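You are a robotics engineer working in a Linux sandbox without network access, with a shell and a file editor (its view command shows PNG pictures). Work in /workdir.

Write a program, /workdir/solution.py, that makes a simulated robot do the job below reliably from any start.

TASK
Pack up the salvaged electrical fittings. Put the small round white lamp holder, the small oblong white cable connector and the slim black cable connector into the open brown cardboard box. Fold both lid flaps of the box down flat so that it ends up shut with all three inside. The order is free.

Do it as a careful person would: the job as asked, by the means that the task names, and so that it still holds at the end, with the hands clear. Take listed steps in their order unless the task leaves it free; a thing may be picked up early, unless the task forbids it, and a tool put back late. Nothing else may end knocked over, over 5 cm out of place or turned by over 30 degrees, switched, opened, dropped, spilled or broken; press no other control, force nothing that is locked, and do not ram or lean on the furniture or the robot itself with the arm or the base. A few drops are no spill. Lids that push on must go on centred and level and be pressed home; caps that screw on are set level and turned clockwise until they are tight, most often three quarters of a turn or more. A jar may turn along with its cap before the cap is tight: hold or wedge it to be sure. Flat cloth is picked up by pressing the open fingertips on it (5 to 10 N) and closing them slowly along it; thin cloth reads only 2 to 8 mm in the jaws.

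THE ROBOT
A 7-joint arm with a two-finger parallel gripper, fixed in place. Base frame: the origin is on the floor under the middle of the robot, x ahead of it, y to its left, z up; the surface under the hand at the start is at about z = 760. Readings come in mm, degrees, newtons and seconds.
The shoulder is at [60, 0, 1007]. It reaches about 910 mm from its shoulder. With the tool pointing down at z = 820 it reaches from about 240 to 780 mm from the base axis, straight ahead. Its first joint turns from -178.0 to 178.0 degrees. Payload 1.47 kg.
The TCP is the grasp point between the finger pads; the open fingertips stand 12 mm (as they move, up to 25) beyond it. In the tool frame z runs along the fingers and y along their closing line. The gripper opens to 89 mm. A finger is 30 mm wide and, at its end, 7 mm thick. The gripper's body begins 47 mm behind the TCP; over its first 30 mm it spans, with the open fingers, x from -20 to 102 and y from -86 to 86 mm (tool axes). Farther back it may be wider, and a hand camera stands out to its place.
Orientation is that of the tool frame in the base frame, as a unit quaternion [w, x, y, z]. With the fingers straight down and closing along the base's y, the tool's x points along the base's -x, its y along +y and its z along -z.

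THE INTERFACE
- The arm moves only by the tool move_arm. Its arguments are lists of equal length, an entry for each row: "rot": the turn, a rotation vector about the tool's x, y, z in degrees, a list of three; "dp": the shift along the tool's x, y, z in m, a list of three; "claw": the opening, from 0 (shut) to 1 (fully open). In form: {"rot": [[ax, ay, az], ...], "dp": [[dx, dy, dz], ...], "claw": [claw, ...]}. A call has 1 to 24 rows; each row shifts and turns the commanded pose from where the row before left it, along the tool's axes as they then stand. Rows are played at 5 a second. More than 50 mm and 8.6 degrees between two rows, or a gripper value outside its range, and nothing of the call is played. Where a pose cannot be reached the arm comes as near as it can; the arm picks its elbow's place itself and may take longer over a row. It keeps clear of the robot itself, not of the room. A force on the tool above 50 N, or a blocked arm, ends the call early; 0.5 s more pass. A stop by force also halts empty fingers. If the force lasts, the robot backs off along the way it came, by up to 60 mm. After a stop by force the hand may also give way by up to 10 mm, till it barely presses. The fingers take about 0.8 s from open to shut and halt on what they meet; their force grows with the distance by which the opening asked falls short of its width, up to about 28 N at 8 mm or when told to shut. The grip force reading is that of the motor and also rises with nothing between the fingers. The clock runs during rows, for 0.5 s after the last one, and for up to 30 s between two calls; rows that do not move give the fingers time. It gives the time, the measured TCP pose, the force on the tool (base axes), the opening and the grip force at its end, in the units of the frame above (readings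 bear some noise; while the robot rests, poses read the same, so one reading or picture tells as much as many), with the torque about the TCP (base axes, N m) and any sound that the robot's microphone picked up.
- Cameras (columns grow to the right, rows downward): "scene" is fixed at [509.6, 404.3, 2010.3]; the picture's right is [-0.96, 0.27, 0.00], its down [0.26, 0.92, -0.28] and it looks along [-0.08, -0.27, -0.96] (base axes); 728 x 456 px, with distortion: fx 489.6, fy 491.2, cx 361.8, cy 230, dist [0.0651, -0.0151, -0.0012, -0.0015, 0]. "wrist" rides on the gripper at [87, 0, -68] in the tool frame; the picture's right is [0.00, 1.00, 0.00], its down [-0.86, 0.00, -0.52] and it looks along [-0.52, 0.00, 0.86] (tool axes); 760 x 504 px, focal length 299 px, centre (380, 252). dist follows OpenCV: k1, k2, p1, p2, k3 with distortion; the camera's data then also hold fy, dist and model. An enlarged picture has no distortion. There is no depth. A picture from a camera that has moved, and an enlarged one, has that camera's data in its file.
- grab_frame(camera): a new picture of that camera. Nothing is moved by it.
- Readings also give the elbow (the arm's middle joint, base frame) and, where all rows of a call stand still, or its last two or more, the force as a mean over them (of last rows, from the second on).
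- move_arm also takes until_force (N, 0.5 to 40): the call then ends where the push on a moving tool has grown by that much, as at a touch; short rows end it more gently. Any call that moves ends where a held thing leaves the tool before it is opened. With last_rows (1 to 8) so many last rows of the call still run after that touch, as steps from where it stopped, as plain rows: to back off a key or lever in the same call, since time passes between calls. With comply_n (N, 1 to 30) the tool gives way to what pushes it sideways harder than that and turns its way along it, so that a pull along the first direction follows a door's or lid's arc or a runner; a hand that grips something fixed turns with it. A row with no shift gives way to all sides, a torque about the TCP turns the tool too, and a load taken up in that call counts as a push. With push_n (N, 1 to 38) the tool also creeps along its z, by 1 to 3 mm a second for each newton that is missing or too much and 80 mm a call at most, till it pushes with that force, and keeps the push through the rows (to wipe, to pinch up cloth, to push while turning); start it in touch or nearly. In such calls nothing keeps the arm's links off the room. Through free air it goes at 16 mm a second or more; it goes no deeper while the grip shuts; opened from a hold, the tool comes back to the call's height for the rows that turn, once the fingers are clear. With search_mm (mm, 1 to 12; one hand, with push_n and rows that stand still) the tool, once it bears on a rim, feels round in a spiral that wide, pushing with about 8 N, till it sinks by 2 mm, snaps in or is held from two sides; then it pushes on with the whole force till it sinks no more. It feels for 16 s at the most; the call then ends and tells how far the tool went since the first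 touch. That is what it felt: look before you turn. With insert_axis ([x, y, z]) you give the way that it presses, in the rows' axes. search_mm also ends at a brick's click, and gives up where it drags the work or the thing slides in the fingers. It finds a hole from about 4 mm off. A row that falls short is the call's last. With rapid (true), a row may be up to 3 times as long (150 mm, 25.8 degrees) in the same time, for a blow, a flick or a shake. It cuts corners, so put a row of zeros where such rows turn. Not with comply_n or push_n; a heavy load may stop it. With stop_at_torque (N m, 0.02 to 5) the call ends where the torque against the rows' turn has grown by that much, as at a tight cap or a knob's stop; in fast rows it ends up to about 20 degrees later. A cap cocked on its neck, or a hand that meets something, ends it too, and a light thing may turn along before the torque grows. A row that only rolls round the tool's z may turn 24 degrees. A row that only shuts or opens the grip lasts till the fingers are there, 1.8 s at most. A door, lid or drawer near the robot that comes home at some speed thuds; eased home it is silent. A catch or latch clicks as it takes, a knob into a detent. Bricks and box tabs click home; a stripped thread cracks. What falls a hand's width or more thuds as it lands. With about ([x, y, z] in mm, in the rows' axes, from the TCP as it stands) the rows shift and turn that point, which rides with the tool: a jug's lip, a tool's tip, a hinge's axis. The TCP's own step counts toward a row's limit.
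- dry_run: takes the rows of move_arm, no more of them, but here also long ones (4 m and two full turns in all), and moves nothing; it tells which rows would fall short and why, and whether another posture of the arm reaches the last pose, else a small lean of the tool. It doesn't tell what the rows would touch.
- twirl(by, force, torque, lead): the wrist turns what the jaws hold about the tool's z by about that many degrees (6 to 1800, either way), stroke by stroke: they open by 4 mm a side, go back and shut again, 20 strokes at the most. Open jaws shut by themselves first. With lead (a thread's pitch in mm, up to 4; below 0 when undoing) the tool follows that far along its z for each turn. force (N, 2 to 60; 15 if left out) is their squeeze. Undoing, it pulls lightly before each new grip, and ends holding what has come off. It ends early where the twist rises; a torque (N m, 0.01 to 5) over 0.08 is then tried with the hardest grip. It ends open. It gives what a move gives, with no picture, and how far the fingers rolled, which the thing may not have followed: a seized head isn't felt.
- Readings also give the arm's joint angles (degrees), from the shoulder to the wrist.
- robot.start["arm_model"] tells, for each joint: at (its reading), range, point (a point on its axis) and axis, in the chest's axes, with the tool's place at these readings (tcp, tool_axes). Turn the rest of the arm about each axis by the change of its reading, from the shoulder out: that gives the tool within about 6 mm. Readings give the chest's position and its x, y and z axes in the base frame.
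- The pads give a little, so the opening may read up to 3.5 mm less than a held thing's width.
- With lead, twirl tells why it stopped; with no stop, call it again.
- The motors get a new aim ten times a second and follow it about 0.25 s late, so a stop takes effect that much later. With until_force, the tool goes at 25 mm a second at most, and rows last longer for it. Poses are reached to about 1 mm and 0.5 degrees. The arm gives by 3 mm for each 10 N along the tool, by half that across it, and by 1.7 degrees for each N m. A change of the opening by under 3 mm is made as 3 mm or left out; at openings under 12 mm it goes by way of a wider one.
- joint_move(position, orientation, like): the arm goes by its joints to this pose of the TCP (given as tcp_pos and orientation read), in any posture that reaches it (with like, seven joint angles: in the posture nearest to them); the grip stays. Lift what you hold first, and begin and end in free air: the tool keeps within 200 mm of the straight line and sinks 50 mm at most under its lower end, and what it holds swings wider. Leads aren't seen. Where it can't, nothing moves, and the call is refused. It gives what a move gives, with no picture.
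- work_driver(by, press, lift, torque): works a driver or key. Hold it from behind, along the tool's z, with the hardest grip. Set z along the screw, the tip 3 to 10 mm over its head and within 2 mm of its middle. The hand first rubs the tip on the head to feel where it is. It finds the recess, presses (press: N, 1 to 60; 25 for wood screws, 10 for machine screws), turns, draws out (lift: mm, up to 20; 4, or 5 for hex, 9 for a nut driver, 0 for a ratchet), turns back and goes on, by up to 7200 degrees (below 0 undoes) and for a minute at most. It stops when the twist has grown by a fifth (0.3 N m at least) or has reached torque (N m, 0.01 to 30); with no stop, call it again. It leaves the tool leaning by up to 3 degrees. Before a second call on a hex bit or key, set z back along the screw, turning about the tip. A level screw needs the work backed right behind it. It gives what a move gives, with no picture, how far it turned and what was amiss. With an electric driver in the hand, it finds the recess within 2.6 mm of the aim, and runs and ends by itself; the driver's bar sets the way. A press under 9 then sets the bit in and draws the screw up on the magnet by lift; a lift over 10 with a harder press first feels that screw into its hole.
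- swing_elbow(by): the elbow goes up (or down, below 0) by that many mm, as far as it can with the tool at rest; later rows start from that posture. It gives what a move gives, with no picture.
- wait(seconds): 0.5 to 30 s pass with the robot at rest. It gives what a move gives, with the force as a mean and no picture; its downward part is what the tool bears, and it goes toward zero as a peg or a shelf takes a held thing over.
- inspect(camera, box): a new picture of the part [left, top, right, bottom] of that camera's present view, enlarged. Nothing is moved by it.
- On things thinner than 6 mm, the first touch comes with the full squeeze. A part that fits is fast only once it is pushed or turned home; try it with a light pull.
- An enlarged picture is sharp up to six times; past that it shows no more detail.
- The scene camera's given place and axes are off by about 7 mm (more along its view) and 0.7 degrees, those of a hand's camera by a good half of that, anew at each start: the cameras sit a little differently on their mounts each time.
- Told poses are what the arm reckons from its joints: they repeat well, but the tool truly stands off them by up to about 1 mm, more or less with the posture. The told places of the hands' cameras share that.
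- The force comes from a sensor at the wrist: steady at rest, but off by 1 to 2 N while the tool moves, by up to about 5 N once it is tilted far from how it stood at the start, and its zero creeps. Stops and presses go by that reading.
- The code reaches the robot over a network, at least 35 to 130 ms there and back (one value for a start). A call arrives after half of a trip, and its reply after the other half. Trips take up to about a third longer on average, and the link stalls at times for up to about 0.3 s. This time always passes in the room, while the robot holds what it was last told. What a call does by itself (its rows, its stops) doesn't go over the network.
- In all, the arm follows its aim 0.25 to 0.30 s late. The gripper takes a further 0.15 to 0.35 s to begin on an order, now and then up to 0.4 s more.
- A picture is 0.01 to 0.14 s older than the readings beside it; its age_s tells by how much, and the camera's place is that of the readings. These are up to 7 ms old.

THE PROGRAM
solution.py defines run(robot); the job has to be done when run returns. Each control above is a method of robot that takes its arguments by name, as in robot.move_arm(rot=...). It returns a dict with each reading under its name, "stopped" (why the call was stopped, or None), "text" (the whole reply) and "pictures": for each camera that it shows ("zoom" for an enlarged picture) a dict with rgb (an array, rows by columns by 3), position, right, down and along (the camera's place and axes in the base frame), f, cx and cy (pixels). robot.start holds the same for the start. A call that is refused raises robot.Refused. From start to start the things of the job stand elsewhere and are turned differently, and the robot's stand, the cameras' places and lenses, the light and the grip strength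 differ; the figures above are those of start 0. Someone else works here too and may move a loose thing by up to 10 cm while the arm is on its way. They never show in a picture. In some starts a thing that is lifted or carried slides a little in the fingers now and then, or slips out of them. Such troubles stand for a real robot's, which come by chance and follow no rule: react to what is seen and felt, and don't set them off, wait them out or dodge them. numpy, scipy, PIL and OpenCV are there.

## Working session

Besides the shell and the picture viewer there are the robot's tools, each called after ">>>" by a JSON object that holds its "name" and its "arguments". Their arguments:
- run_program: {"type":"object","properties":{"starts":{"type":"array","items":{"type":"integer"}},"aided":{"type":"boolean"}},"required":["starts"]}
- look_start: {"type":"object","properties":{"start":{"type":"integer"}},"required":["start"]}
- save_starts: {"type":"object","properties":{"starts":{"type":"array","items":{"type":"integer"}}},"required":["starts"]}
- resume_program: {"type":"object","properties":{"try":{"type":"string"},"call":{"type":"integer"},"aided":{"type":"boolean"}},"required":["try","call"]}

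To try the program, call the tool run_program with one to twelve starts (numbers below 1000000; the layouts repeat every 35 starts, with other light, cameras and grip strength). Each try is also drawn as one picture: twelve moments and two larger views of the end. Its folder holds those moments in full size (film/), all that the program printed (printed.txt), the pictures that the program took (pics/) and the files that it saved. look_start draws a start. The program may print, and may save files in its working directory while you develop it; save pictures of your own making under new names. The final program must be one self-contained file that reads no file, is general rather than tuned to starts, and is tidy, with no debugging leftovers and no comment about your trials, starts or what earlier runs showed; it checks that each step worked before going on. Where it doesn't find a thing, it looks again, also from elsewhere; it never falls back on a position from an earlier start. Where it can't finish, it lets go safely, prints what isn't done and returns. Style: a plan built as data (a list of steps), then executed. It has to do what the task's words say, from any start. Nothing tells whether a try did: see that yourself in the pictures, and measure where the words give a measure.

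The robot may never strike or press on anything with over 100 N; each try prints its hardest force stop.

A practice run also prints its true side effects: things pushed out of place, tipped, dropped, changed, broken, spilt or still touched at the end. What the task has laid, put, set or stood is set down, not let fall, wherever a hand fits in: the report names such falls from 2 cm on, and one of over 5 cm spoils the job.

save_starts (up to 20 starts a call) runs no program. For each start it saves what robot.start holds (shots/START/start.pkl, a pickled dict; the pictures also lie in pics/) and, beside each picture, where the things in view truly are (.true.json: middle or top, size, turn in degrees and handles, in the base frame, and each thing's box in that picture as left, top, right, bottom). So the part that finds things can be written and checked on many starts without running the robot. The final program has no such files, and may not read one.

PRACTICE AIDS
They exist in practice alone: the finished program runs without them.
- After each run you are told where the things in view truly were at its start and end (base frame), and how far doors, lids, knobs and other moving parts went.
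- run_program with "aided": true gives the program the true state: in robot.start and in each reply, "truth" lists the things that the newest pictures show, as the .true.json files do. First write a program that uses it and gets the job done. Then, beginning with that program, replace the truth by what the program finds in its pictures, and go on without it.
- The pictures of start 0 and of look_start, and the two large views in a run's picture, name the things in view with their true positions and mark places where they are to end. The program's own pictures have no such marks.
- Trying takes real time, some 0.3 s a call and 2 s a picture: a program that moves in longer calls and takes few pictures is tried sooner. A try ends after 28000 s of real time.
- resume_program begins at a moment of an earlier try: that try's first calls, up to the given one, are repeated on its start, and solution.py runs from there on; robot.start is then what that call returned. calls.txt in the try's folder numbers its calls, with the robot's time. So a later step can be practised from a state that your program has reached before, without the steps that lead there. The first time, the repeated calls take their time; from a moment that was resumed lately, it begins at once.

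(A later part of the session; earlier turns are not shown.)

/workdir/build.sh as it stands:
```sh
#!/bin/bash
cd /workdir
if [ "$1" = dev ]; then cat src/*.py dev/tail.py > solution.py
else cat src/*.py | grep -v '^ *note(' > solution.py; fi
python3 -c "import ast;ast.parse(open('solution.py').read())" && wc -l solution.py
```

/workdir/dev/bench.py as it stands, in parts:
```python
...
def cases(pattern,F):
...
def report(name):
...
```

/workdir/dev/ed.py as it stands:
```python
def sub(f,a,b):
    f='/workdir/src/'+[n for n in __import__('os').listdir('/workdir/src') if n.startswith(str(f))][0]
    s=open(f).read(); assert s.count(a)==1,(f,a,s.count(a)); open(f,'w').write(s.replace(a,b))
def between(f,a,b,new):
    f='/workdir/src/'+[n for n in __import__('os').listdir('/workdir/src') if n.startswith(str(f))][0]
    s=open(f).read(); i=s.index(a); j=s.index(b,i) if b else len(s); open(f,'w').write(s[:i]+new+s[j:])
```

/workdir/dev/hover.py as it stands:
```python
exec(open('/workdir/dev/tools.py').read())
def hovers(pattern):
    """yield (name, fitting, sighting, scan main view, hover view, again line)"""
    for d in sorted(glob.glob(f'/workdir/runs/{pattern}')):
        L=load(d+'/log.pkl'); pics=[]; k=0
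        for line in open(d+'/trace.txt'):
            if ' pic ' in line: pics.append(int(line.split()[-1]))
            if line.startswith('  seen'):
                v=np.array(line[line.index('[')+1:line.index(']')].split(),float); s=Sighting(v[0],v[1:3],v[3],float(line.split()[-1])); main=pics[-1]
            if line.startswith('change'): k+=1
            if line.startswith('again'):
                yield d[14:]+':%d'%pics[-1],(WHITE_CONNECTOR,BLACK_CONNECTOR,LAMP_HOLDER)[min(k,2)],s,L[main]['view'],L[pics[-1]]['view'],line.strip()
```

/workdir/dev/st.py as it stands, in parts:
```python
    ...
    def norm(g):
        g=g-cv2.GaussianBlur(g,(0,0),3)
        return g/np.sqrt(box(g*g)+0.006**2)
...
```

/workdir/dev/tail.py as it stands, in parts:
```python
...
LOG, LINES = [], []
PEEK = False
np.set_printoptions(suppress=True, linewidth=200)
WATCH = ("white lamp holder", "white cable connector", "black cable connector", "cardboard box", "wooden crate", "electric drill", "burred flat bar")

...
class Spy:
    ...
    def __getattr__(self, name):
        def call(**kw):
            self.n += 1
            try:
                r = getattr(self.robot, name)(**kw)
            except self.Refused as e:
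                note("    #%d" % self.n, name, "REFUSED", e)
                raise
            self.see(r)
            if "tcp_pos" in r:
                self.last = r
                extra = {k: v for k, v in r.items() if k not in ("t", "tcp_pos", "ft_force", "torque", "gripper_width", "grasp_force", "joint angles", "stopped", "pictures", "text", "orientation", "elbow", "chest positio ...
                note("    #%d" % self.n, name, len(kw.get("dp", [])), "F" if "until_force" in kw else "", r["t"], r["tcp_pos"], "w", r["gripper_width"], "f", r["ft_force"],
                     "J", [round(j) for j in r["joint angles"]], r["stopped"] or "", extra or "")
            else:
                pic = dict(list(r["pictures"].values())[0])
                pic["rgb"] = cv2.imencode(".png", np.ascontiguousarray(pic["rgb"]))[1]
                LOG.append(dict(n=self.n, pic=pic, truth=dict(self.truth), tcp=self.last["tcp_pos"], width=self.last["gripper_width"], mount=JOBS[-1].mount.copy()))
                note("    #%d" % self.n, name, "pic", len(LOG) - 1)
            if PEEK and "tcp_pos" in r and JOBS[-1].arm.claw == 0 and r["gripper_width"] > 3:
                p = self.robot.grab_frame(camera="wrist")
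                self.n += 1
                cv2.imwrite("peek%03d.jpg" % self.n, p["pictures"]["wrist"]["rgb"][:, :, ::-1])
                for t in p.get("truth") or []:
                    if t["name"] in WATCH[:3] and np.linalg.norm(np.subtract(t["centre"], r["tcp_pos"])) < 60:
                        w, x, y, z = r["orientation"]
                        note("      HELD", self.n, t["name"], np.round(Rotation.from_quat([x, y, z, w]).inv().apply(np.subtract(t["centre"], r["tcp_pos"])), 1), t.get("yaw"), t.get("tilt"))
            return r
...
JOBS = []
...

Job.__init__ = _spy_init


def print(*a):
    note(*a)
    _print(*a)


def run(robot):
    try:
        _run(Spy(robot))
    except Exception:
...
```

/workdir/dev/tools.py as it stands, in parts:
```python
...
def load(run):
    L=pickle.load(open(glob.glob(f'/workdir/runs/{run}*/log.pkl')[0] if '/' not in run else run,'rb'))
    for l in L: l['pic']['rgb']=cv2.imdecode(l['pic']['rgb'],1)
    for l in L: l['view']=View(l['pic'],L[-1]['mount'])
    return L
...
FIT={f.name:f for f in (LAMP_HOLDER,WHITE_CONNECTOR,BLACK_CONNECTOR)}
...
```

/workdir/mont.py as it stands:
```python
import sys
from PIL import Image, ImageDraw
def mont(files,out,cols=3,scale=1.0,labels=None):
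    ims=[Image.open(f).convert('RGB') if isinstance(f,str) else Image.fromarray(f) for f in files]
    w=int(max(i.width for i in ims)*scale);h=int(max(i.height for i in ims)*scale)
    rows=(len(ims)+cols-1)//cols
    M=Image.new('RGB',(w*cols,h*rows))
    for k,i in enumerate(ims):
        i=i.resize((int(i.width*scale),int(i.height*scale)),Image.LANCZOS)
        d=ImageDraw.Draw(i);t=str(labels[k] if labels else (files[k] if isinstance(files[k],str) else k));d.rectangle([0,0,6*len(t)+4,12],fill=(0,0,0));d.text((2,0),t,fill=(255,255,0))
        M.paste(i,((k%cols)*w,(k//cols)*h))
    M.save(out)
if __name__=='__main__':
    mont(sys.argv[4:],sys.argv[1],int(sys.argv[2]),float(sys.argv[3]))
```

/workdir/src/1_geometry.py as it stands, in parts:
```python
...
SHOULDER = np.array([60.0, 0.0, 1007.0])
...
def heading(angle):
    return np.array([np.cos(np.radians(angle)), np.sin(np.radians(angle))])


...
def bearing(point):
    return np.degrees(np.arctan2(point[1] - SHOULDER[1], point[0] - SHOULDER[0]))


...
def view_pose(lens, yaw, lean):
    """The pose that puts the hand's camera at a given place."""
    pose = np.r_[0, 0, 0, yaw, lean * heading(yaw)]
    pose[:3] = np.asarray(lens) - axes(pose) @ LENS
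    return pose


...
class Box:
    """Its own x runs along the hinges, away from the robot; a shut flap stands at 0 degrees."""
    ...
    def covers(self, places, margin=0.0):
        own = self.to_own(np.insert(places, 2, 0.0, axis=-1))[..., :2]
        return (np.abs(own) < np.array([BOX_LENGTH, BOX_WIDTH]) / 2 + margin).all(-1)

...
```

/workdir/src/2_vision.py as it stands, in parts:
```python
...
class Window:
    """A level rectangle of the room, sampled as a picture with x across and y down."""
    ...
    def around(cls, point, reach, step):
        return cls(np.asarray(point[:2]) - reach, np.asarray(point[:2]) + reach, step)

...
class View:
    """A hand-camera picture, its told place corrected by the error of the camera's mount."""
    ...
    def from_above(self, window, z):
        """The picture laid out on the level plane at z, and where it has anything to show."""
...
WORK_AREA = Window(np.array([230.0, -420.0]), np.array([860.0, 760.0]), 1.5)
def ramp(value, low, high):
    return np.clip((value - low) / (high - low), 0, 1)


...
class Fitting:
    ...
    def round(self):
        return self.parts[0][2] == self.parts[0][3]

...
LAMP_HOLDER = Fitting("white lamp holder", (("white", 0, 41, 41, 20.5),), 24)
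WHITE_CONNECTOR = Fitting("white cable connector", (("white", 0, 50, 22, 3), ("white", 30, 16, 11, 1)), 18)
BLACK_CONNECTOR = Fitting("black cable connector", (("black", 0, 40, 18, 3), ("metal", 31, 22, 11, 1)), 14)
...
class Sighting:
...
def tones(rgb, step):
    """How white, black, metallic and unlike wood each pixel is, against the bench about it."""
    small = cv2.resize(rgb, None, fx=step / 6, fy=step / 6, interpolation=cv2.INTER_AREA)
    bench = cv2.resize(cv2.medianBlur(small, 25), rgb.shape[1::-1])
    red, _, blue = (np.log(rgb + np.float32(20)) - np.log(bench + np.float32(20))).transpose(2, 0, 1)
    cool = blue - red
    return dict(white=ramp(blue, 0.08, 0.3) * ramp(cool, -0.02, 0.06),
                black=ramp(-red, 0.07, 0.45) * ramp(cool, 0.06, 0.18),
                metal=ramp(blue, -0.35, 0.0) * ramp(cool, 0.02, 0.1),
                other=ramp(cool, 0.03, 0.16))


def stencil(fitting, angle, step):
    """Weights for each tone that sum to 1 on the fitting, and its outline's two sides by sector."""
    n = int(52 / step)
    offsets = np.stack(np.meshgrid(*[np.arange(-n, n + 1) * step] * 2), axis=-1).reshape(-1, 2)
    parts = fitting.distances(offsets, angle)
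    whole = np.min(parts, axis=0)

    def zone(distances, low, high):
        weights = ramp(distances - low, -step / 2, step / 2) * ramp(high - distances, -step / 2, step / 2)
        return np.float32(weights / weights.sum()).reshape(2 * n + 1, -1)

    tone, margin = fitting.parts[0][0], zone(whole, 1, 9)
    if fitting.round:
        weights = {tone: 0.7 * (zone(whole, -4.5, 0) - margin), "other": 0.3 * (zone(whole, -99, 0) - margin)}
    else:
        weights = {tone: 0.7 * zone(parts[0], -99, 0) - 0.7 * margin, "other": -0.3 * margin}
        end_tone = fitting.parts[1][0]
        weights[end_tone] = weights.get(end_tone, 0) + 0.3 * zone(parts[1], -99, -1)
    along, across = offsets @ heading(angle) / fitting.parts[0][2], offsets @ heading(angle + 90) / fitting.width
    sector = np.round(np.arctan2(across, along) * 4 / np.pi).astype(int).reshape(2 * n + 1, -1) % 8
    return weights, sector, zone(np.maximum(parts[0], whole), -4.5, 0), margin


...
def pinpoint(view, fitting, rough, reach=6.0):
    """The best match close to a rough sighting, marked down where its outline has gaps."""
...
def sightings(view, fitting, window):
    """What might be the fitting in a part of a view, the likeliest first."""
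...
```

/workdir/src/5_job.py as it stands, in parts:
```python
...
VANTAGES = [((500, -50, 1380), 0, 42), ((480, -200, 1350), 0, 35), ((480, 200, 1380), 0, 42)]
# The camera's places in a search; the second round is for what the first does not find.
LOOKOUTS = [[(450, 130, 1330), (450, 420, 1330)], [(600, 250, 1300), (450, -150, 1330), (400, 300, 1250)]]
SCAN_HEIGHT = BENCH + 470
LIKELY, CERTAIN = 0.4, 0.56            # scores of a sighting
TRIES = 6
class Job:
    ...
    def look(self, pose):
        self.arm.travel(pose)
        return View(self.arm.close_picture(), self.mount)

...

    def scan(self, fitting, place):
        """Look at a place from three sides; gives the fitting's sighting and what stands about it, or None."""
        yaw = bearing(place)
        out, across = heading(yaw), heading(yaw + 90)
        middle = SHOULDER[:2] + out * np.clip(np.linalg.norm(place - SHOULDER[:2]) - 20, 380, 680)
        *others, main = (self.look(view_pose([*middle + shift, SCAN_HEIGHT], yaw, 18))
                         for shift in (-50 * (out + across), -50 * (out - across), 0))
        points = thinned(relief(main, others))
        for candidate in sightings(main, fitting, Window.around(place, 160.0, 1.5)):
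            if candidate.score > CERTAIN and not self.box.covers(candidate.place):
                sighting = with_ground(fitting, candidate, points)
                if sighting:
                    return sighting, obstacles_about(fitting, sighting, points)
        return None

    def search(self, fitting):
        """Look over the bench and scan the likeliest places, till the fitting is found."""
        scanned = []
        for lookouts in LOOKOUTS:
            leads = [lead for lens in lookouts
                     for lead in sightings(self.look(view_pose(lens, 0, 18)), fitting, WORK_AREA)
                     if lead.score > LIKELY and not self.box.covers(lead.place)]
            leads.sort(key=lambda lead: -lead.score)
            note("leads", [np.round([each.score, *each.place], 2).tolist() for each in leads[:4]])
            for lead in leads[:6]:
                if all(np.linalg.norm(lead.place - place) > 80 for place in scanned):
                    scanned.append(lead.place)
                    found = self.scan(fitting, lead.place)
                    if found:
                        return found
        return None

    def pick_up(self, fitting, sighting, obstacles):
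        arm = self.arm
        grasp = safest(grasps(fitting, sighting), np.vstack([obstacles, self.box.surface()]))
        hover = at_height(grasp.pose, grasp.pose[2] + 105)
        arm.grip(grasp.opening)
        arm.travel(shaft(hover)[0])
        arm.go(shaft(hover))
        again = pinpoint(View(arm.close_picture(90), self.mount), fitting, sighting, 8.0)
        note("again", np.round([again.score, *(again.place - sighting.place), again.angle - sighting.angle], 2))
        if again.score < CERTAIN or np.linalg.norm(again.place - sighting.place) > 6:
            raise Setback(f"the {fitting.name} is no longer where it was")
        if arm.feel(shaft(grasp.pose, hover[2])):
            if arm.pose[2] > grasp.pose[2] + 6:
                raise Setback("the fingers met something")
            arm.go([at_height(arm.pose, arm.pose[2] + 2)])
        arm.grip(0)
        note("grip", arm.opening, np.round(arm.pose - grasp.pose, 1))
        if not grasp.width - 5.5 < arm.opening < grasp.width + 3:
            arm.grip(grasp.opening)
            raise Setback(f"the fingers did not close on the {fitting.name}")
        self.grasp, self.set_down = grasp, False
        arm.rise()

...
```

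View /workdir/viz/m.png

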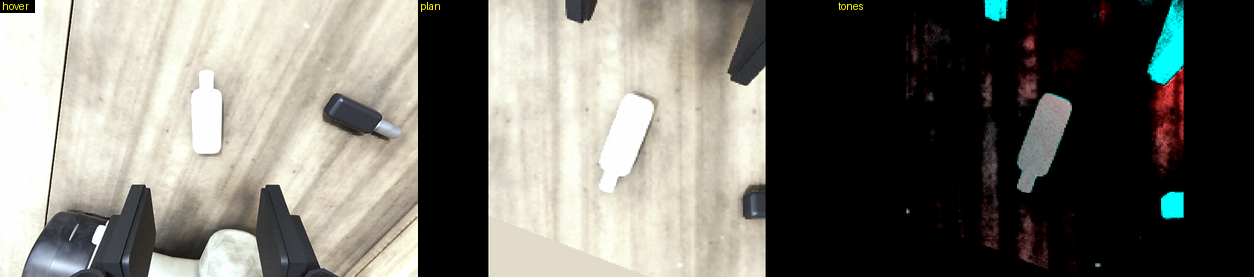

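```bash
cd /workdir; cat dev/bench.py | head -30; cat > dev/hv2.py <<'E'
exec(open('/workdir/dev/hover.py').read())
H=[h for p in ('013*','014*','016*') for h in hovers(p)]
pickle.dump([(n,F.name,(s.score,s.place,s.angle,s.ground),m.__dict__,v.__dict__) for n,F,s,m,v,l in H],open('/tmp/hov.pkl','wb'))
print(len(H))
E
python3 dev/hv2.py
cat > dev/hv3.py <<'E'
exec(open('/workdir/dev/tools.py').read())
def mk(d):
    v=View.__new__(View); v.__dict__.update(d); return v
H=[(n,FIT[f],Sighting(*s),mk(m),mk(v)) for n,f,s,m,v in pickle.load(open('/tmp/hov.pkl','rb'))]
def brighter(v,g):
    w=mk(v.__dict__); w.rgb=np.uint8(np.clip(v.rgb*g,0,254)); return w
def evaluate(label):
    for F in FIT.values():
        R=[]
        for n,G,s,m,v in H:
            if G is not F: continue
            a=pinpoint(v,F,s,8.0); b=pinpoint(m,F,s); c=pinpoint(brighter(m,1.25),F,s); d=pinpoint(brighter(v,1.12),F,s,8.0)
            off=replace(s,place=s.place+45*heading(s.angle+90)); e=pinpoint(v,F,off,8.0)
            R.append((a.score,b.score,c.score,d.score,e.score,np.linalg.norm(a.place-s.place),np.linalg.norm(d.place-s.place)))
        R=np.array(R); S=np.sort(R,0)
        print(label,F.name[:11],'hover',S[[0,1,6,len(S)//2],0].round(2),'scan',S[[0,1,len(S)//2],1].round(2),'scan*1.25',S[[0,1,len(S)//2],2].round(2),'hover*1.12',S[[0,1,6,len(S)//2],3].round(2),'neg',S[-2:,4].round(2),'shift',S[-1,5:].round(1))
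E
cat > /tmp/t.py <<'E'
exec(open('/workdir/dev/hv3.py').read())
evaluate('old')
def make(full,lo):
    def tones(rgb, step):
        small = cv2.resize(rgb, None, fx=step / 6, fy=step / 6, interpolation=cv2.INTER_AREA)
        bench = np.log(cv2.resize(cv2.medianBlur(small, 25), rgb.shape[1::-1]) + np.float32(20))
        red, _, blue = (np.log(rgb + np.float32(20)) - bench).transpose(2, 0, 1)
        cool = blue - red
        headroom = np.clip((np.log(np.float32(275)) - bench[..., 2]) / full, 0.2, 1)
        return dict(white=ramp(blue/headroom, lo(headroom), 0.3) * ramp(cool/headroom, -0.02, 0.06),
                black=ramp(-red, 0.07, 0.45) * ramp(cool, 0.06, 0.18),
                metal=ramp(blue, -0.35, 0.0) * ramp(cool, 0.02, 0.1),
                other=ramp(cool, 0.03, 0.16))
    return tones
tones=make(0.32,lambda h:0.08); evaluate('A')
tones=make(0.32,lambda h:0.08+0.25*(1-h)); evaluate('B')
E
time python3 /tmp/t.py
```

```text
exec(open('/workdir/dev/tools.py').read())
import multiprocessing as mp
def cases(pattern,F):
    out=[]
    for d in sorted(glob.glob('/workdir/runs/'+pattern)):
        L=load(d+'/log.pkl'); pics=[]; kind={}
        for line in open(d+'/trace.txt'):
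            if ' pic ' in line: pics.append(int(line.split()[-1]))
            k=line.split()[0]
            if k=='leads': kind[pics[-1]]=kind[pics[-2]]='look'
            if k=='seen': kind[pics[-1]]='scan'
            if k=='again': kind[pics[-1]]='hover'
        nlook=0
        for i,k in kind.items():
            t=L[i]['truth'].get(F.name)
            if not t or t['centre'][2]>775 or t['centre'][1]<0: continue
            c=np.array(t['centre']); u=L[i]['view'].pixels(c); vis=40<u[0]<720 and 40<u[1]<(465 if k!='hover' else 330)
            if k=='hover' and np.linalg.norm(np.array(L[i]['tcp'][:2])-c[:2])>40: continue
            if k=='look':
                nlook+=1
                if nlook>2: continue
            if vis or k!='hover': out.append((d[14:]+':%d'%i,k,L[i]['view'],c,vis,true_box(L[0]['truth']).y))
    return out
def one(a):
    tag,k,v,c,vis,by=CASES[a]
    S=sightings(v,F,WORK_AREA if k!='hover' else Window.around(c,60.,1.5))
    tr=[s for s in S if np.linalg.norm(s.place-c[:2])<20]; o=[s for s in S if np.linalg.norm(s.place-c[:2])>=35]
    lo=[s for s in o if s.place[1]>by+310]; hi=[s for s in o if s.place[1]<=by+310]
    return tag,k,(tr[0].score if tr else 0) if vis else None,lo[0].score if lo else 0,hi[0].score if hi else 0
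def report(name):
93
old white lamp  hover [0.57 0.69 0.8  0.85] scan [0.87 0.88 0.92] scan*1.25 [0.15 0.17 0.9 ] hover*1.12 [0.19 0.33 0.75 0.84] neg [0.03 0.05] shift [3.6 3.6]
old white cable hover [0.39 0.45 0.71 0.82] scan [0.75 0.76 0.84] scan*1.25 [0.04 0.37 0.65] hover*1.12 [-0.    0.02  0.41  0.79] neg [0.02 0.03] shift [3.2 3.2]
old black cable hover [0.68 0.73 0.79 0.81] scan [0.63 0.65 0.8 ] scan*1.25 [0.45 0.6  0.79] hover*1.12 [0.69 0.73 0.78 0.81] neg [0.1  0.12] shift [4.5 4.5]
A white lamp  hover [0.76 0.77 0.81 0.85] scan [0.89 0.9  0.92] scan*1.25 [0.7  0.73 0.91] hover*1.12 [0.65 0.68 0.77 0.86] neg [0.03 0.05] shift [3.6 3.6]
A white cable hover [0.71 0.75 0.81 0.86] scan [0.75 0.78 0.84] scan*1.25 [0.75 0.77 0.83] hover*1.12 [0.71 0.71 0.77 0.82] neg [0.03 0.04] shift [3.2 3.2]
A black cable hover [0.68 0.73 0.79 0.81] scan [0.63 0.65 0.8 ] scan*1.25 [0.45 0.6  0.79] hover*1.12 [0.69 0.73 0.78 0.81] neg [0.1  0.12] shift [4.5 4.5]
B white lamp  hover [0.76 0.77 0.82 0.85] scan [0.89 0.9  0.92] scan*1.25 [0.75 0.82 0.91] hover*1.12 [0.71 0.75 0.8  0.86] neg [0.03 0.05] shift [3.6 3.6]
B white cable hover [0.71 0.75 0.81 0.86] scan [0.75 0.78 0.84] scan*1.25 [0.75 0.76 0.83] hover*1.12 [0.71 0.75 0.79 0.84] neg [0.03 0.03] shift [3.2 3.2]
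B black cable hover [0.68 0.73 0.79 0.81] scan [0.63 0.65 0.8 ] scan*1.25 [0.45 0.6  0.79] hover*1.12 [0.69 0.73 0.78 0.81] neg [0.1  0.12] shift [4.5 4.5]
real	0m54.174s
user	0m53.499s
sys	0m0.868s
```

```bash
cd /workdir; sed -n 30,50p dev/bench.py; python3 - <<'E'
exec(open('/workdir/dev/ed.py').read())
between(2,"    bench = cv2.resize(cv2.medianBlur","                black=ramp(",'''    bench = np.log(cv2.resize(cv2.medianBlur(small, 25), rgb.shape[1::-1]) + np.float32(20))
    red, _, blue = (np.log(rgb + np.float32(20)) - bench).transpose(2, 0, 1)
    cool = blue - red
    headroom = np.clip((np.log(np.float32(275)) - bench[..., 2]) / 0.32, 0.2, 1)    # white clips in bright light
    return dict(white=ramp(blue / headroom, 0.33 - 0.25 * headroom, 0.3) * ramp(cool / headroom, -0.02, 0.06),
''')
sub(5,"if again.score < CERTAIN or","if again.score < LIKELY or")
between(5,"# The camera's places in a search","SCAN_HEIGHT",'''# The rounds of a search: the camera's places over the bench, and the hand's turn for the closer looks.
ROUNDS = [([(450, 130, 1330), (450, 420, 1330)], 0),
          ([(600, 250, 1300), (450, -150, 1330), (400, 300, 1250)], 60),
          ([(400, 50, 1250), (560, 500, 1300)], -60)]
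''')
between(5,"    def scan(self","        points = thinned",'''    def scan(self, fitting, place, turn):
        """Look at a place from three sides; gives the fitting's sighting and what stands about it, or None."""
        yaw = bearing(place)
        out, across = heading(yaw), heading(yaw + 90)
        middle = SHOULDER[:2] + out * np.clip(np.linalg.norm(place - SHOULDER[:2]) - 20, 380, 680)
        *others, main = (self.look(view_pose([*middle + shift, SCAN_HEIGHT], yaw + turn, 18))
                         for shift in (-50 * (out + across), -50 * (out - across), 0))
''')
sub(5,'''        scanned = []
        for lookouts in LOOKOUTS:
''','''        for lookouts, turn in ROUNDS:
''')
sub(5,'''            for lead in leads[:6]:
''','''            scanned = []
            for lead in leads[:6]:
''')
sub(5,"self.scan(fitting, lead.place)","self.scan(fitting, lead.place, turn)")
E
grep -n "0.33 - 0.25" src/2_vision.py
```

```text
def report(name):
    cv2.setNumThreads(1)
    with mp.Pool(2) as p: R=p.map(one,range(len(CASES)))
    s=name+': '
    for k in ('look','scan','hover'):
        r=[x for x in R if x[1]==k]; t=sorted((x[2],x[0]) for x in r if x[2] is not None)
        s+='\n   %s n%d true %s (%s) low %s high %s'%(k,len(t),np.round(np.percentile([x[0] for x in t],[0,10,50]),2),t[0][1],np.round(np.percentile([x[3] for x in r],[50,100]),2),np.round(np.percentile([x[4] for x in r],[50,100]),2))
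    print(s,flush=True)
301:    return dict(white=ramp(blue / headroom, 0.33 - 0.25 * headroom, 0.3) * ramp(cool / headroom, -0.02, 0.06),
```

```bash
cd /workdir; cat > /tmp/t.py <<'E'
exec(open('/workdir/dev/bench.py').read())
new=tones
s=open('/workdir/keep/src_013/2_vision.py').read(); exec(s[s.index('def tones'):s.index('def stencil')]); old=tones
for F in (LAMP_HOLDER,WHITE_CONNECTOR):
    CASES=cases('01[12]*',F)
    for tones,nm in ((old,'old'),(new,'new')): report(F.name+' '+nm)
F=BLACK_CONNECTOR; CASES=cases('01[12]*',F); report(F.name)
E
time python3 /tmp/t.py
cat > /tmp/u.py <<'E'
exec(open('/workdir/dev/hv3.py').read())
B=sorted([(s.score,n,s,m) for n,F,s,m,v in H if F is BLACK_CONNECTOR],key=lambda x:x[0])[:6]
ims=[];names=[]
for sc,n,s,m in B:
    rgb,_=m.from_above(Window.around(s.place,90,1.0),768); t=tones(rgb,1.0)
    c=lambda a: cv2.resize(a[35:145,35:145],(220,220),interpolation=cv2.INTER_NEAREST)
    ims.append(np.vstack([c(rgb),c(np.uint8(np.dstack([t['black'],t['metal'],t['other']])*255))])); names.append('%s %.2f'%(n,sc))
mont(ims,'viz/m.png',6,1.0,names)
E
python3 /tmp/u.py
```

```text
white lamp holder old: 
   look n19 true [0.7  0.76 0.86] (011_start9:7) low [0.22 0.36] high [0.31 0.43]
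   scan n31 true [0.48 0.54 0.85] (011_start8:26) low [0.21 0.31] high [0.26 0.51]
   hover n10 true [0.8  0.82 0.85] (012_start16:38) low [0.  0.1] high [0. 0.]
white lamp holder new: 
   look n19 true [0.7  0.76 0.86] (011_start9:7) low [0.22 0.36] high [0.3  0.43]
   scan n31 true [0.48 0.54 0.85] (011_start8:26) low [0.2  0.31] high [0.26 0.51]
   hover n10 true [0.8  0.82 0.85] (012_start16:38) low [0.  0.1] high [0. 0.]
white cable connector old: 
   look n20 true [0.53 0.68 0.77] (012_start17:7) low [0.36 0.44] high [0.44 0.56]
   scan n10 true [0.78 0.79 0.84] (011_start8:16) low [0.36 0.47] high [0.33 0.49]
   hover n10 true [0.77 0.79 0.82] (012_start12:12) low [0. 0.] high [0. 0.]
white cable connector new: 
   look n20 true [0.53 0.68 0.77] (012_start17:7) low [0.36 0.44] high [0.44 0.56]
   scan n10 true [0.78 0.79 0.84] (011_start8:16) low [0.36 0.47] high [0.33 0.49]
   hover n10 true [0.77 0.79 0.82] (012_start12:12) low [0. 0.] high [0. 0.]
black cable connector: 
   look n18 true [0.51 0.62 0.76] (011_start8:12) low [0.36 0.51] high [0.47 0.57]
   scan n20 true [0.64 0.71 0.8 ] (012_start17:21) low [0.31 0.47] high [0.2  0.66]
   hover n10 true [0.73 0.74 0.79] (011_start4:24) low [0.   0.27] high [0. 0.]
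real	1m14.455s
user	2m14.839s
sys	0m0.759s
```

View /workdir/viz/m.png

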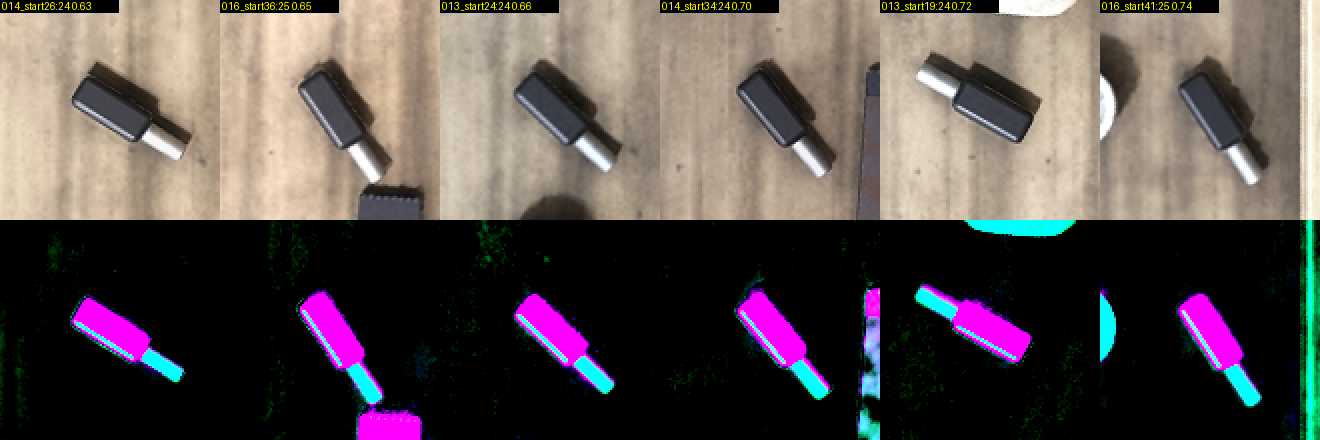

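```bash
cd /workdir; cat > /tmp/t.py <<'E'
exec(open('/workdir/dev/bench.py').read())
base=tones
def closed(rgb,step):
    t=base(rgb,step); t['black']=cv2.morphologyEx(t['black'],cv2.MORPH_CLOSE,np.ones((1+2*round(1.6/step),)*2)); return t
F=BLACK_CONNECTOR; CASES=cases('01[12]*',F)
tones=closed; report('closed')
ims=[];names=[]
def fp(a):
    tag,k,v,c,vis,by=CASES[a]
    return [(s.score,a,s.place) for s in sightings(v,F,WORK_AREA) if np.linalg.norm(s.place-c[:2])>=35 and not Box(660,by,0,{}).covers(s.place)] if k!='hover' else []
with mp.Pool(2) as p: R=sorted([x for r in p.map(fp,range(len(CASES))) for x in r],key=lambda x:-x[0])[:8]
for sc,a,pl in R:
    tag,k,v,c,vis,by=CASES[a]
    rgb,_=v.from_above(Window.around(pl,90,1.0),768); t=tones(rgb,1.0)
    ims.append(np.vstack([rgb,np.uint8(np.dstack([t['black'],t['metal'],t['other']])*255)])); names.append('%s %s %.2f'%(tag,k,sc)); print(names[-1],pl)
mont(ims,'viz/m.png',8,1.0,names)
exec(open('/workdir/dev/hv3.py').read().split('\n',1)[1]); FIT={F.name:F}; evaluate('closed')
E
time python3 /tmp/t.py
```

```text
closed: 
   look n18 true [0.53 0.64 0.8 ] (011_start8:12) low [0.32 0.47] high [0.45 0.56]
   scan n20 true [0.73 0.78 0.82] (011_start1:20) low [0.37 0.49] high [0.21 0.61]
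   hover n10 true [0.8  0.8  0.83] (012_start14:22) low [0.  0.3] high [0. 0.]
012_start17:11 scan 0.61 [309.  130.5]
012_start17:11 scan 0.60 [477.5  76.5]
012_start17:11 scan 0.56 [474.5 -59.5]
011_start4:7 look 0.56 [299.5 118.5]
011_start4:20 scan 0.56 [ 490.5 -135. ]
012_start14:7 look 0.53 [ 486. -246.]
011_start4:7 look 0.53 [429.   43.5]
012_start17:21 scan 0.53 [453.5  86. ]
closed black cable hover [0.74 0.79 0.83 0.84] scan [0.73 0.78 0.82] scan*1.25 [0.49 0.67 0.81] hover*1.12 [0.74 0.79 0.81 0.83] neg [0.1  0.12] shift [4.5 4.5]
real	1m16.003s
user	2m11.828s
sys	0m0.371s
```

View /workdir/viz/m.png

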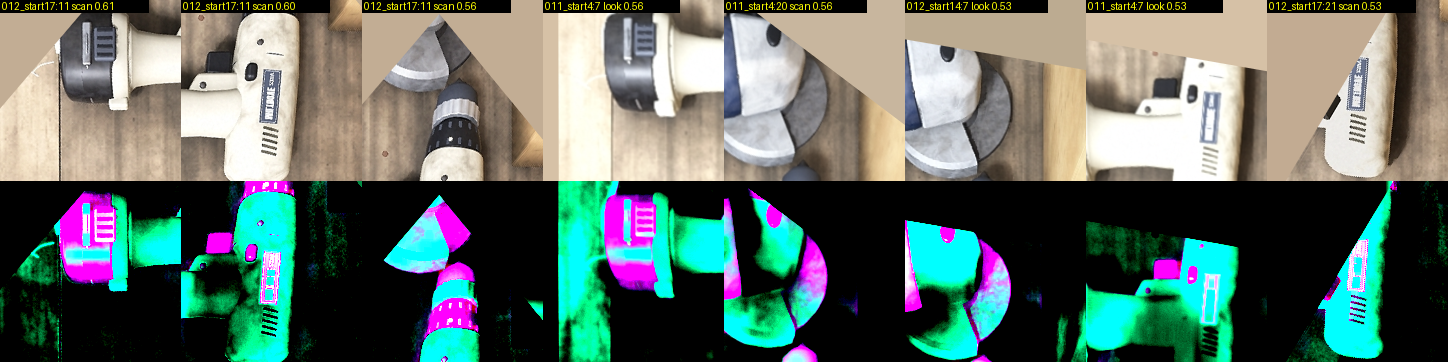

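```bash
cd /workdir; python3 - <<'E'
exec(open('/workdir/dev/ed.py').read())
between(2,"    return dict(white=ramp(blue / headroom","                metal=",'''    black = ramp(-red, 0.07, 0.45) * ramp(cool, 0.06, 0.18)
    return dict(white=ramp(blue / headroom, 0.33 - 0.25 * headroom, 0.3) * ramp(cool / headroom, -0.02, 0.06),
                black=cv2.morphologyEx(black, cv2.MORPH_CLOSE, np.ones((1 + 2 * round(1.6 / step),) * 2)),  # glints
''')
sub(5,"LIKELY, CERTAIN = 0.4, 0.56 ","LIKELY, CERTAIN = 0.4, 0.6  ")
s=open('dev/tail.py').read()
s=s.replace("PEEK = False","PEEK = False\nDROP = 0\nDROPS = {}")
s=s.replace('''            try:
                r = getattr(self.robot, name)(**kw)
''','''            job = JOBS[-1]
            key = getattr(job, "spy_name", None)
            drop = DROP and name == "move_arm" and job.holding and "until_force" not in kw and len(kw["dp"]) > 8 and DROPS.get(key, 0) < DROP
            if drop:
                DROPS[key] = DROPS.get(key, 0) + 1
                rng = np.random.default_rng(int(self.last["t"] * 1000))
                k = int(rng.integers(3, 8))
                kw = dict(rot=kw["rot"][:k + 2], dp=kw["dp"][:k + 2], claw=[0] * (k - 1) + [job.grasp.opening / 89] * 3)
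                self.robot.move_arm(**kw)
                kw = dict(rot=[[0, 0, 0]] * 3, dp=[[0, 0, 0]] * 3, claw=[0] * 3)
                self.n += 1
            try:
                r = getattr(self.robot, name)(**kw)
                if drop:
                    r = dict(r, stopped="TEST DROP in row %d" % k)
''')
s=s.replace('''Job.__init__ = _spy_init
''','''Job.__init__ = _spy_init
_search = Job.search


def _spy_search(self, fitting):
    self.spy_name = str(fitting)
    return _search(self, fitting)


Job.search = _spy_search
''')
open('dev/tail.py','w').write(s)
E
sed -i 's/^DROP = 0/DROP = 3/' dev/tail.py; ./build.sh dev
```

```text
1086 solution.py
```

>>> {"name": "run_program", "arguments": {"starts": [40,36,7,12], "aided": true}}

```text
start 40: the program ran to its end; ended at 570 s after 307 calls; force stops 0; side effects: none; picture: runs/017_start40/film.png
truly, at the start (base frame, mm): white lamp holder middle [532.0, 366.0, 772.0], turned 103.0 degrees; cardboard box top [660.0, -130.0, 764.0], turned 0.0 degrees; white cable connector middle [381.0, 224.0, 769.0], turned -159.0 degrees; black cable connector middle [493.0, 262.0, 767.0], turned -2.0 degrees; back box flap middle [660.0, -26.0, 1025.0], turned to 100.0 degrees (shut 0.0, open 150.0); front box flap middle [660.0, -234.0, 1025.0], turned to 100.0 degrees (shut 0.0, open 150.0)
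truly, at the end (base frame, mm): white lamp holder middle [713.0, -149.0, 782.0], turned -105.0 degrees; white cable connector middle [619.0, -146.0, 779.0], turned 136.0 degrees; black cable connector middle [669.0, -143.0, 777.0], turned 45.0 degrees; back box flap middle [660.0, -81.0, 981.0], turned to -0.0 degrees (shut 0.0, open 150.0); front box flap middle [660.0, -179.0, 981.0], turned to -0.0 degrees (shut 0.0, open 150.0); bench grinder switch middle [441.0, -326.0, 888.0], turned to 0.0 degrees (shut 0.0, open 60.0); cardboard box middle [660.0, -130.0, 869.0], turned 0.0 degrees
truly, parts that move: back box flap turns from 0 (shut) to 150 (open) degrees: 100 at the start, -0 to 100 on the way, -0 at the end; front box flap turns from 0 (shut) to 150 (open) degrees: 100 at the start, -0 to 100.1 on the way, -0 at the end; spindle lock button slides from 0 (shut) to 3 (open) mm: -0 at the start, -0 to -0 on the way, -0 at the end; drill direction switch slides from 0 (shut) to 5 (open) mm: 0 at the start, 0 to 0 on the way, 0 at the end; drill trigger slides from 0 (shut) to 8 (open) mm: -0 at the start, -0 to -0 on the way, -0 at the end; angle grinder switch slides from 0 (shut) to 9 (open) mm: -0 at the start, -0 to -0 on the way, -0 at the end; drill torque collar turns from 0 (shut) to 120 (open) degrees: 0 at the start, 0 to 0 on the way, 0 at the end; drill chuck turns from 0 (shut) to 360 (open) degrees: 0 at the start, 0 to 0 on the way, 0 at the end
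Setback (put the white cable connector into the box): the arm was stopped: TEST DROP in row 3
Setback (put the white cable connector into the box): the arm was stopped: TEST DROP in row 4
Setback (put the white cable connector into the box): the arm was stopped: TEST DROP in row 5
Setback (put the black cable connector into the box): the arm was stopped: TEST DROP in row 5
Setback (put the black cable connector into the box): the arm was stopped: TEST DROP in row 3
Setback (put the black cable connector into the box): the arm was stopped: TEST DROP in row 4
Setback (put the white lamp holder into the box): the arm was stopped: TEST DROP in row 7
Setback (put the white lamp holder into the box): the arm was stopped: TEST DROP in row 6
Setback (put the white lamp holder into the box): the arm was stopped: TEST DROP in row 4
Done: the three fittings are in the box, and it is shut.

start 36: the program ran to its end; ended at 767 s after 480 calls; force stops 0; side effects: black connector was dropped, not set down; black cable connector was let fall 9 cm into its place; picture: runs/017_start36/film.png
truly, at the start (base frame, mm): white lamp holder middle [533.0, 290.0, 772.0], turned -153.0 degrees; cardboard box top [660.0, -130.0, 764.0], turned 0.0 degrees; white cable connector middle [351.0, 450.0, 769.0], turned -30.0 degrees; black cable connector middle [498.0, 405.0, 767.0], turned 55.0 degrees; back box flap middle [660.0, -26.0, 1025.0], turned to 100.0 degrees (shut 0.0, open 150.0); front box flap middle [660.0, -234.0, 1025.0], turned to 100.0 degrees (shut 0.0, open 150.0)
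truly, at the end (base frame, mm): white lamp holder middle [714.0, -149.0, 782.0], turned -1.0 degrees; white cable connector middle [614.0, -151.0, 779.0], turned -45.0 degrees; black cable connector middle [525.0, 392.0, 769.0], turned 45.0 degrees; back box flap middle [660.0, -81.0, 981.0], turned to -0.0 degrees (shut 0.0, open 150.0); front box flap middle [660.0, -179.0, 981.0], turned to -0.0 degrees (shut 0.0, open 150.0); bench grinder switch middle [441.0, -326.0, 888.0], turned to 0.0 degrees (shut 0.0, open 60.0); cardboard box middle [660.0, -130.0, 869.0], turned 0.0 degrees
truly, parts that move: back box flap turns from 0 (shut) to 150 (open) degrees: 100 at the start, -0 to 100 on the way, -0 at the end; front box flap turns from 0 (shut) to 150 (open) degrees: 100 at the start, -0 to 100.1 on the way, -0 at the end; spindle lock button slides from 0 (shut) to 3 (open) mm: -0 at the start, -0 to -0 on the way, -0 at the end; drill direction switch slides from 0 (shut) to 5 (open) mm: 0 at the start, 0 to 0 on the way, 0 at the end; drill trigger slides from 0 (shut) to 8 (open) mm: -0 at the start, -0 to -0 on the way, -0 at the end; angle grinder switch slides from 0 (shut) to 9 (open) mm: -0 at the start, -0 to -0 on the way, -0 at the end; drill torque collar turns from 0 (shut) to 120 (open) degrees: 0 at the start, 0 to 0 on the way, 0 at the end; drill chuck turns from 0 (shut) to 360 (open) degrees: 0 at the start, 0 to 0 on the way, 0 at the end
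Setback (put the white cable connector into the box): the arm was stopped: TEST DROP in row 7
Setback (put the white cable connector into the box): the arm was stopped: TEST DROP in row 5
Setback (put the white cable connector into the box): the arm was stopped: TEST DROP in row 5
Setback (put the black cable connector into the box): the arm was stopped: TEST DROP in row 3
Setback (put the black cable connector into the box): the arm was stopped: TEST DROP in row 3
Setback (put the black cable connector into the box): the black cable connector is not to be seen in the box
Setback (put the black cable connector into the box): the black cable connector is not to be seen in the box
Setback (put the white lamp holder into the box): the arm was stopped: TEST DROP in row 5
Setback (put the white lamp holder into the box): the arm was stopped: TEST DROP in row 6
Setback (put the white lamp holder into the box): the arm was stopped: TEST DROP in row 7
Done: the three fittings are in the box, and it is shut.

start 7: the program ran to its end; ended at 470 s after 341 calls; force stops 0; side effects: white connector was dropped, not set down; white cable connector was let fall 21 cm into its place; picture: runs/017_start7/film.png
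truly, at the start (base frame, mm): white lamp holder middle [507.0, 241.0, 772.0], turned 169.0 degrees; cardboard box top [660.0, -130.0, 764.0], turned 0.0 degrees; white cable connector middle [312.0, 197.0, 769.0], turned 34.0 degrees; black cable connector middle [509.0, 374.0, 767.0], turned -103.0 degrees; back box flap middle [660.0, -26.0, 1025.0], turned to 100.0 degrees (shut 0.0, open 150.0); front box flap middle [660.0, -234.0, 1025.0], turned to 100.0 degrees (shut 0.0, open 150.0)
truly, at the end (base frame, mm): white lamp holder middle [507.0, 241.0, 772.0], turned 169.0 degrees; cardboard box top [660.0, -130.0, 764.0], turned 0.0 degrees; white cable connector middle [214.0, 189.0, 769.0], turned -136.0 degrees; black cable connector middle [509.0, 374.0, 767.0], turned -103.0 degrees; back box flap middle [660.0, -26.0, 1025.0], turned to 100.0 degrees (shut 0.0, open 150.0); front box flap middle [660.0, -234.0, 1025.0], turned to 100.0 degrees (shut 0.0, open 150.0); bench grinder switch middle [441.0, -326.0, 888.0], turned to 0.0 degrees (shut 0.0, open 60.0)
truly, parts that move: back box flap turns from 0 (shut) to 150 (open) degrees: 100 at the start, 100 to 100 on the way, 100 at the end; front box flap turns from 0 (shut) to 150 (open) degrees: 100 at the start, 100 to 100 on the way, 100 at the end; spindle lock button slides from 0 (shut) to 3 (open) mm: -0 at the start, -0 to -0 on the way, -0 at the end; drill direction switch slides from 0 (shut) to 5 (open) mm: 0 at the start, 0 to 0 on the way, 0 at the end; drill trigger slides from 0 (shut) to 8 (open) mm: -0 at the start, -0 to -0 on the way, -0 at the end; angle grinder switch slides from 0 (shut) to 9 (open) mm: -0 at the start, -0 to -0 on the way, -0 at the end; drill torque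 collar turns from 0 (shut) to 120 (open) degrees: 0 at the start, 0 to 0 on the way, 0 at the end; drill chuck turns from 0 (shut) to 360 (open) degrees: 0 at the start, 0 to 0 on the way, 0 at the end
Setback (put the white cable connector into the box): the arm was stopped: TEST DROP in row 5
Setback (put the white cable connector into the box): the arm was stopped: TEST DROP in row 5
Setback (put the white cable connector into the box): the arm was stopped: TEST DROP in row 7
Setback (put the white cable connector into the box): the white cable connector is not to be seen in the box
Setback (put the white cable connector into the box): the white cable connector is not to be seen in the box
Setback (put the white cable connector into the box): the white cable connector is not to be seen in the box
Not done: put the white cable connector into the box; put the black cable connector into the box; put the white lamp holder into the box; fold the left flap down; fold the right flap down; see that the box stays shut

start 12: the program ran to its end; ended at 548 s after 400 calls; force stops 0; side effects: white connector was dropped, not set down; white cable connector was let fall 17 cm into its place; picture: runs/017_start12/film.png
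truly, at the start (base frame, mm): white lamp holder middle [590.0, 376.0, 772.0], turned 120.0 degrees; cardboard box top [710.0, -80.0, 764.0], turned 0.0 degrees; white cable connector middle [366.0, 491.0, 769.0], turned -121.0 degrees; black cable connector middle [539.0, 439.0, 767.0], turned 162.0 degrees; back box flap middle [710.0, 24.0, 1025.0], turned to 100.0 degrees (shut 0.0, open 150.0); front box flap middle [710.0, -184.0, 1025.0], turned to 100.0 degrees (shut 0.0, open 150.0)
truly, at the end (base frame, mm): white lamp holder middle [590.0, 376.0, 772.0], turned 120.0 degrees; cardboard box top [710.0, -80.0, 764.0], turned 0.0 degrees; white cable connector middle [344.0, 408.0, 791.0], turned -31.0 degrees; black cable connector middle [539.0, 439.0, 767.0], turned 162.0 degrees; back box flap middle [710.0, 24.0, 1025.0], turned to 100.0 degrees (shut 0.0, open 150.0); front box flap middle [710.0, -184.0, 1025.0], turned to 100.0 degrees (shut 0.0, open 150.0); bench grinder switch middle [491.0, -276.0, 888.0], turned to 0.0 degrees (shut 0.0, open 60.0); cardboard box middle [710.0, -80.0, 869.0], turned 0.0 degrees
truly, parts that move: back box flap turns from 0 (shut) to 150 (open) degrees: 100 at the start, 100 to 100 on the way, 100 at the end; front box flap turns from 0 (shut) to 150 (open) degrees: 100 at the start, 100 to 100 on the way, 100 at the end; spindle lock button slides from 0 (shut) to 3 (open) mm: -0 at the start, -0 to -0 on the way, -0 at the end; bench grinder switch turns from 0 (shut) to 60 (open) degrees: 0 at the start, 0 to 0 on the way, 0 at the end; angle grinder switch slides from 0 (shut) to 9 (open) mm: -0 at the start, -0 to -0 on the way, -0 at the end; drill direction switch slides from 0 (shut) to 5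 (open) mm: 0 at the start, 0 to 0 on the way, 0 at the end; drill trigger slides from 0 (shut) to 8 (open) mm: -0 at the start, -0 to -0 on the way, -0 at the end; drill torque collar turns from 0 (shut) to 120 (open) degrees: 0 at the start, 0 to 0 on the way, 0 at the end
Setback (put the white cable connector into the box): the arm was stopped: TEST DROP in row 4
Setback (put the white cable connector into the box): the arm was stopped: TEST DROP in row 7
Setback (put the white cable connector into the box): the white cable connector is not to be seen in the box
Setback (put the white cable connector into the box): the white cable connector is not to be seen in the box
Setback (put the white cable connector into the box): the white cable connector is not to be seen in the box
Setback (put the white cable connector into the box): the white cable connector is not to be seen in the box
Not done: put the white cable connector into the box; put the black cable connector into the box; put the white lamp holder into the box; fold the left flap down; fold the right flap down; see that the box stays shut
```

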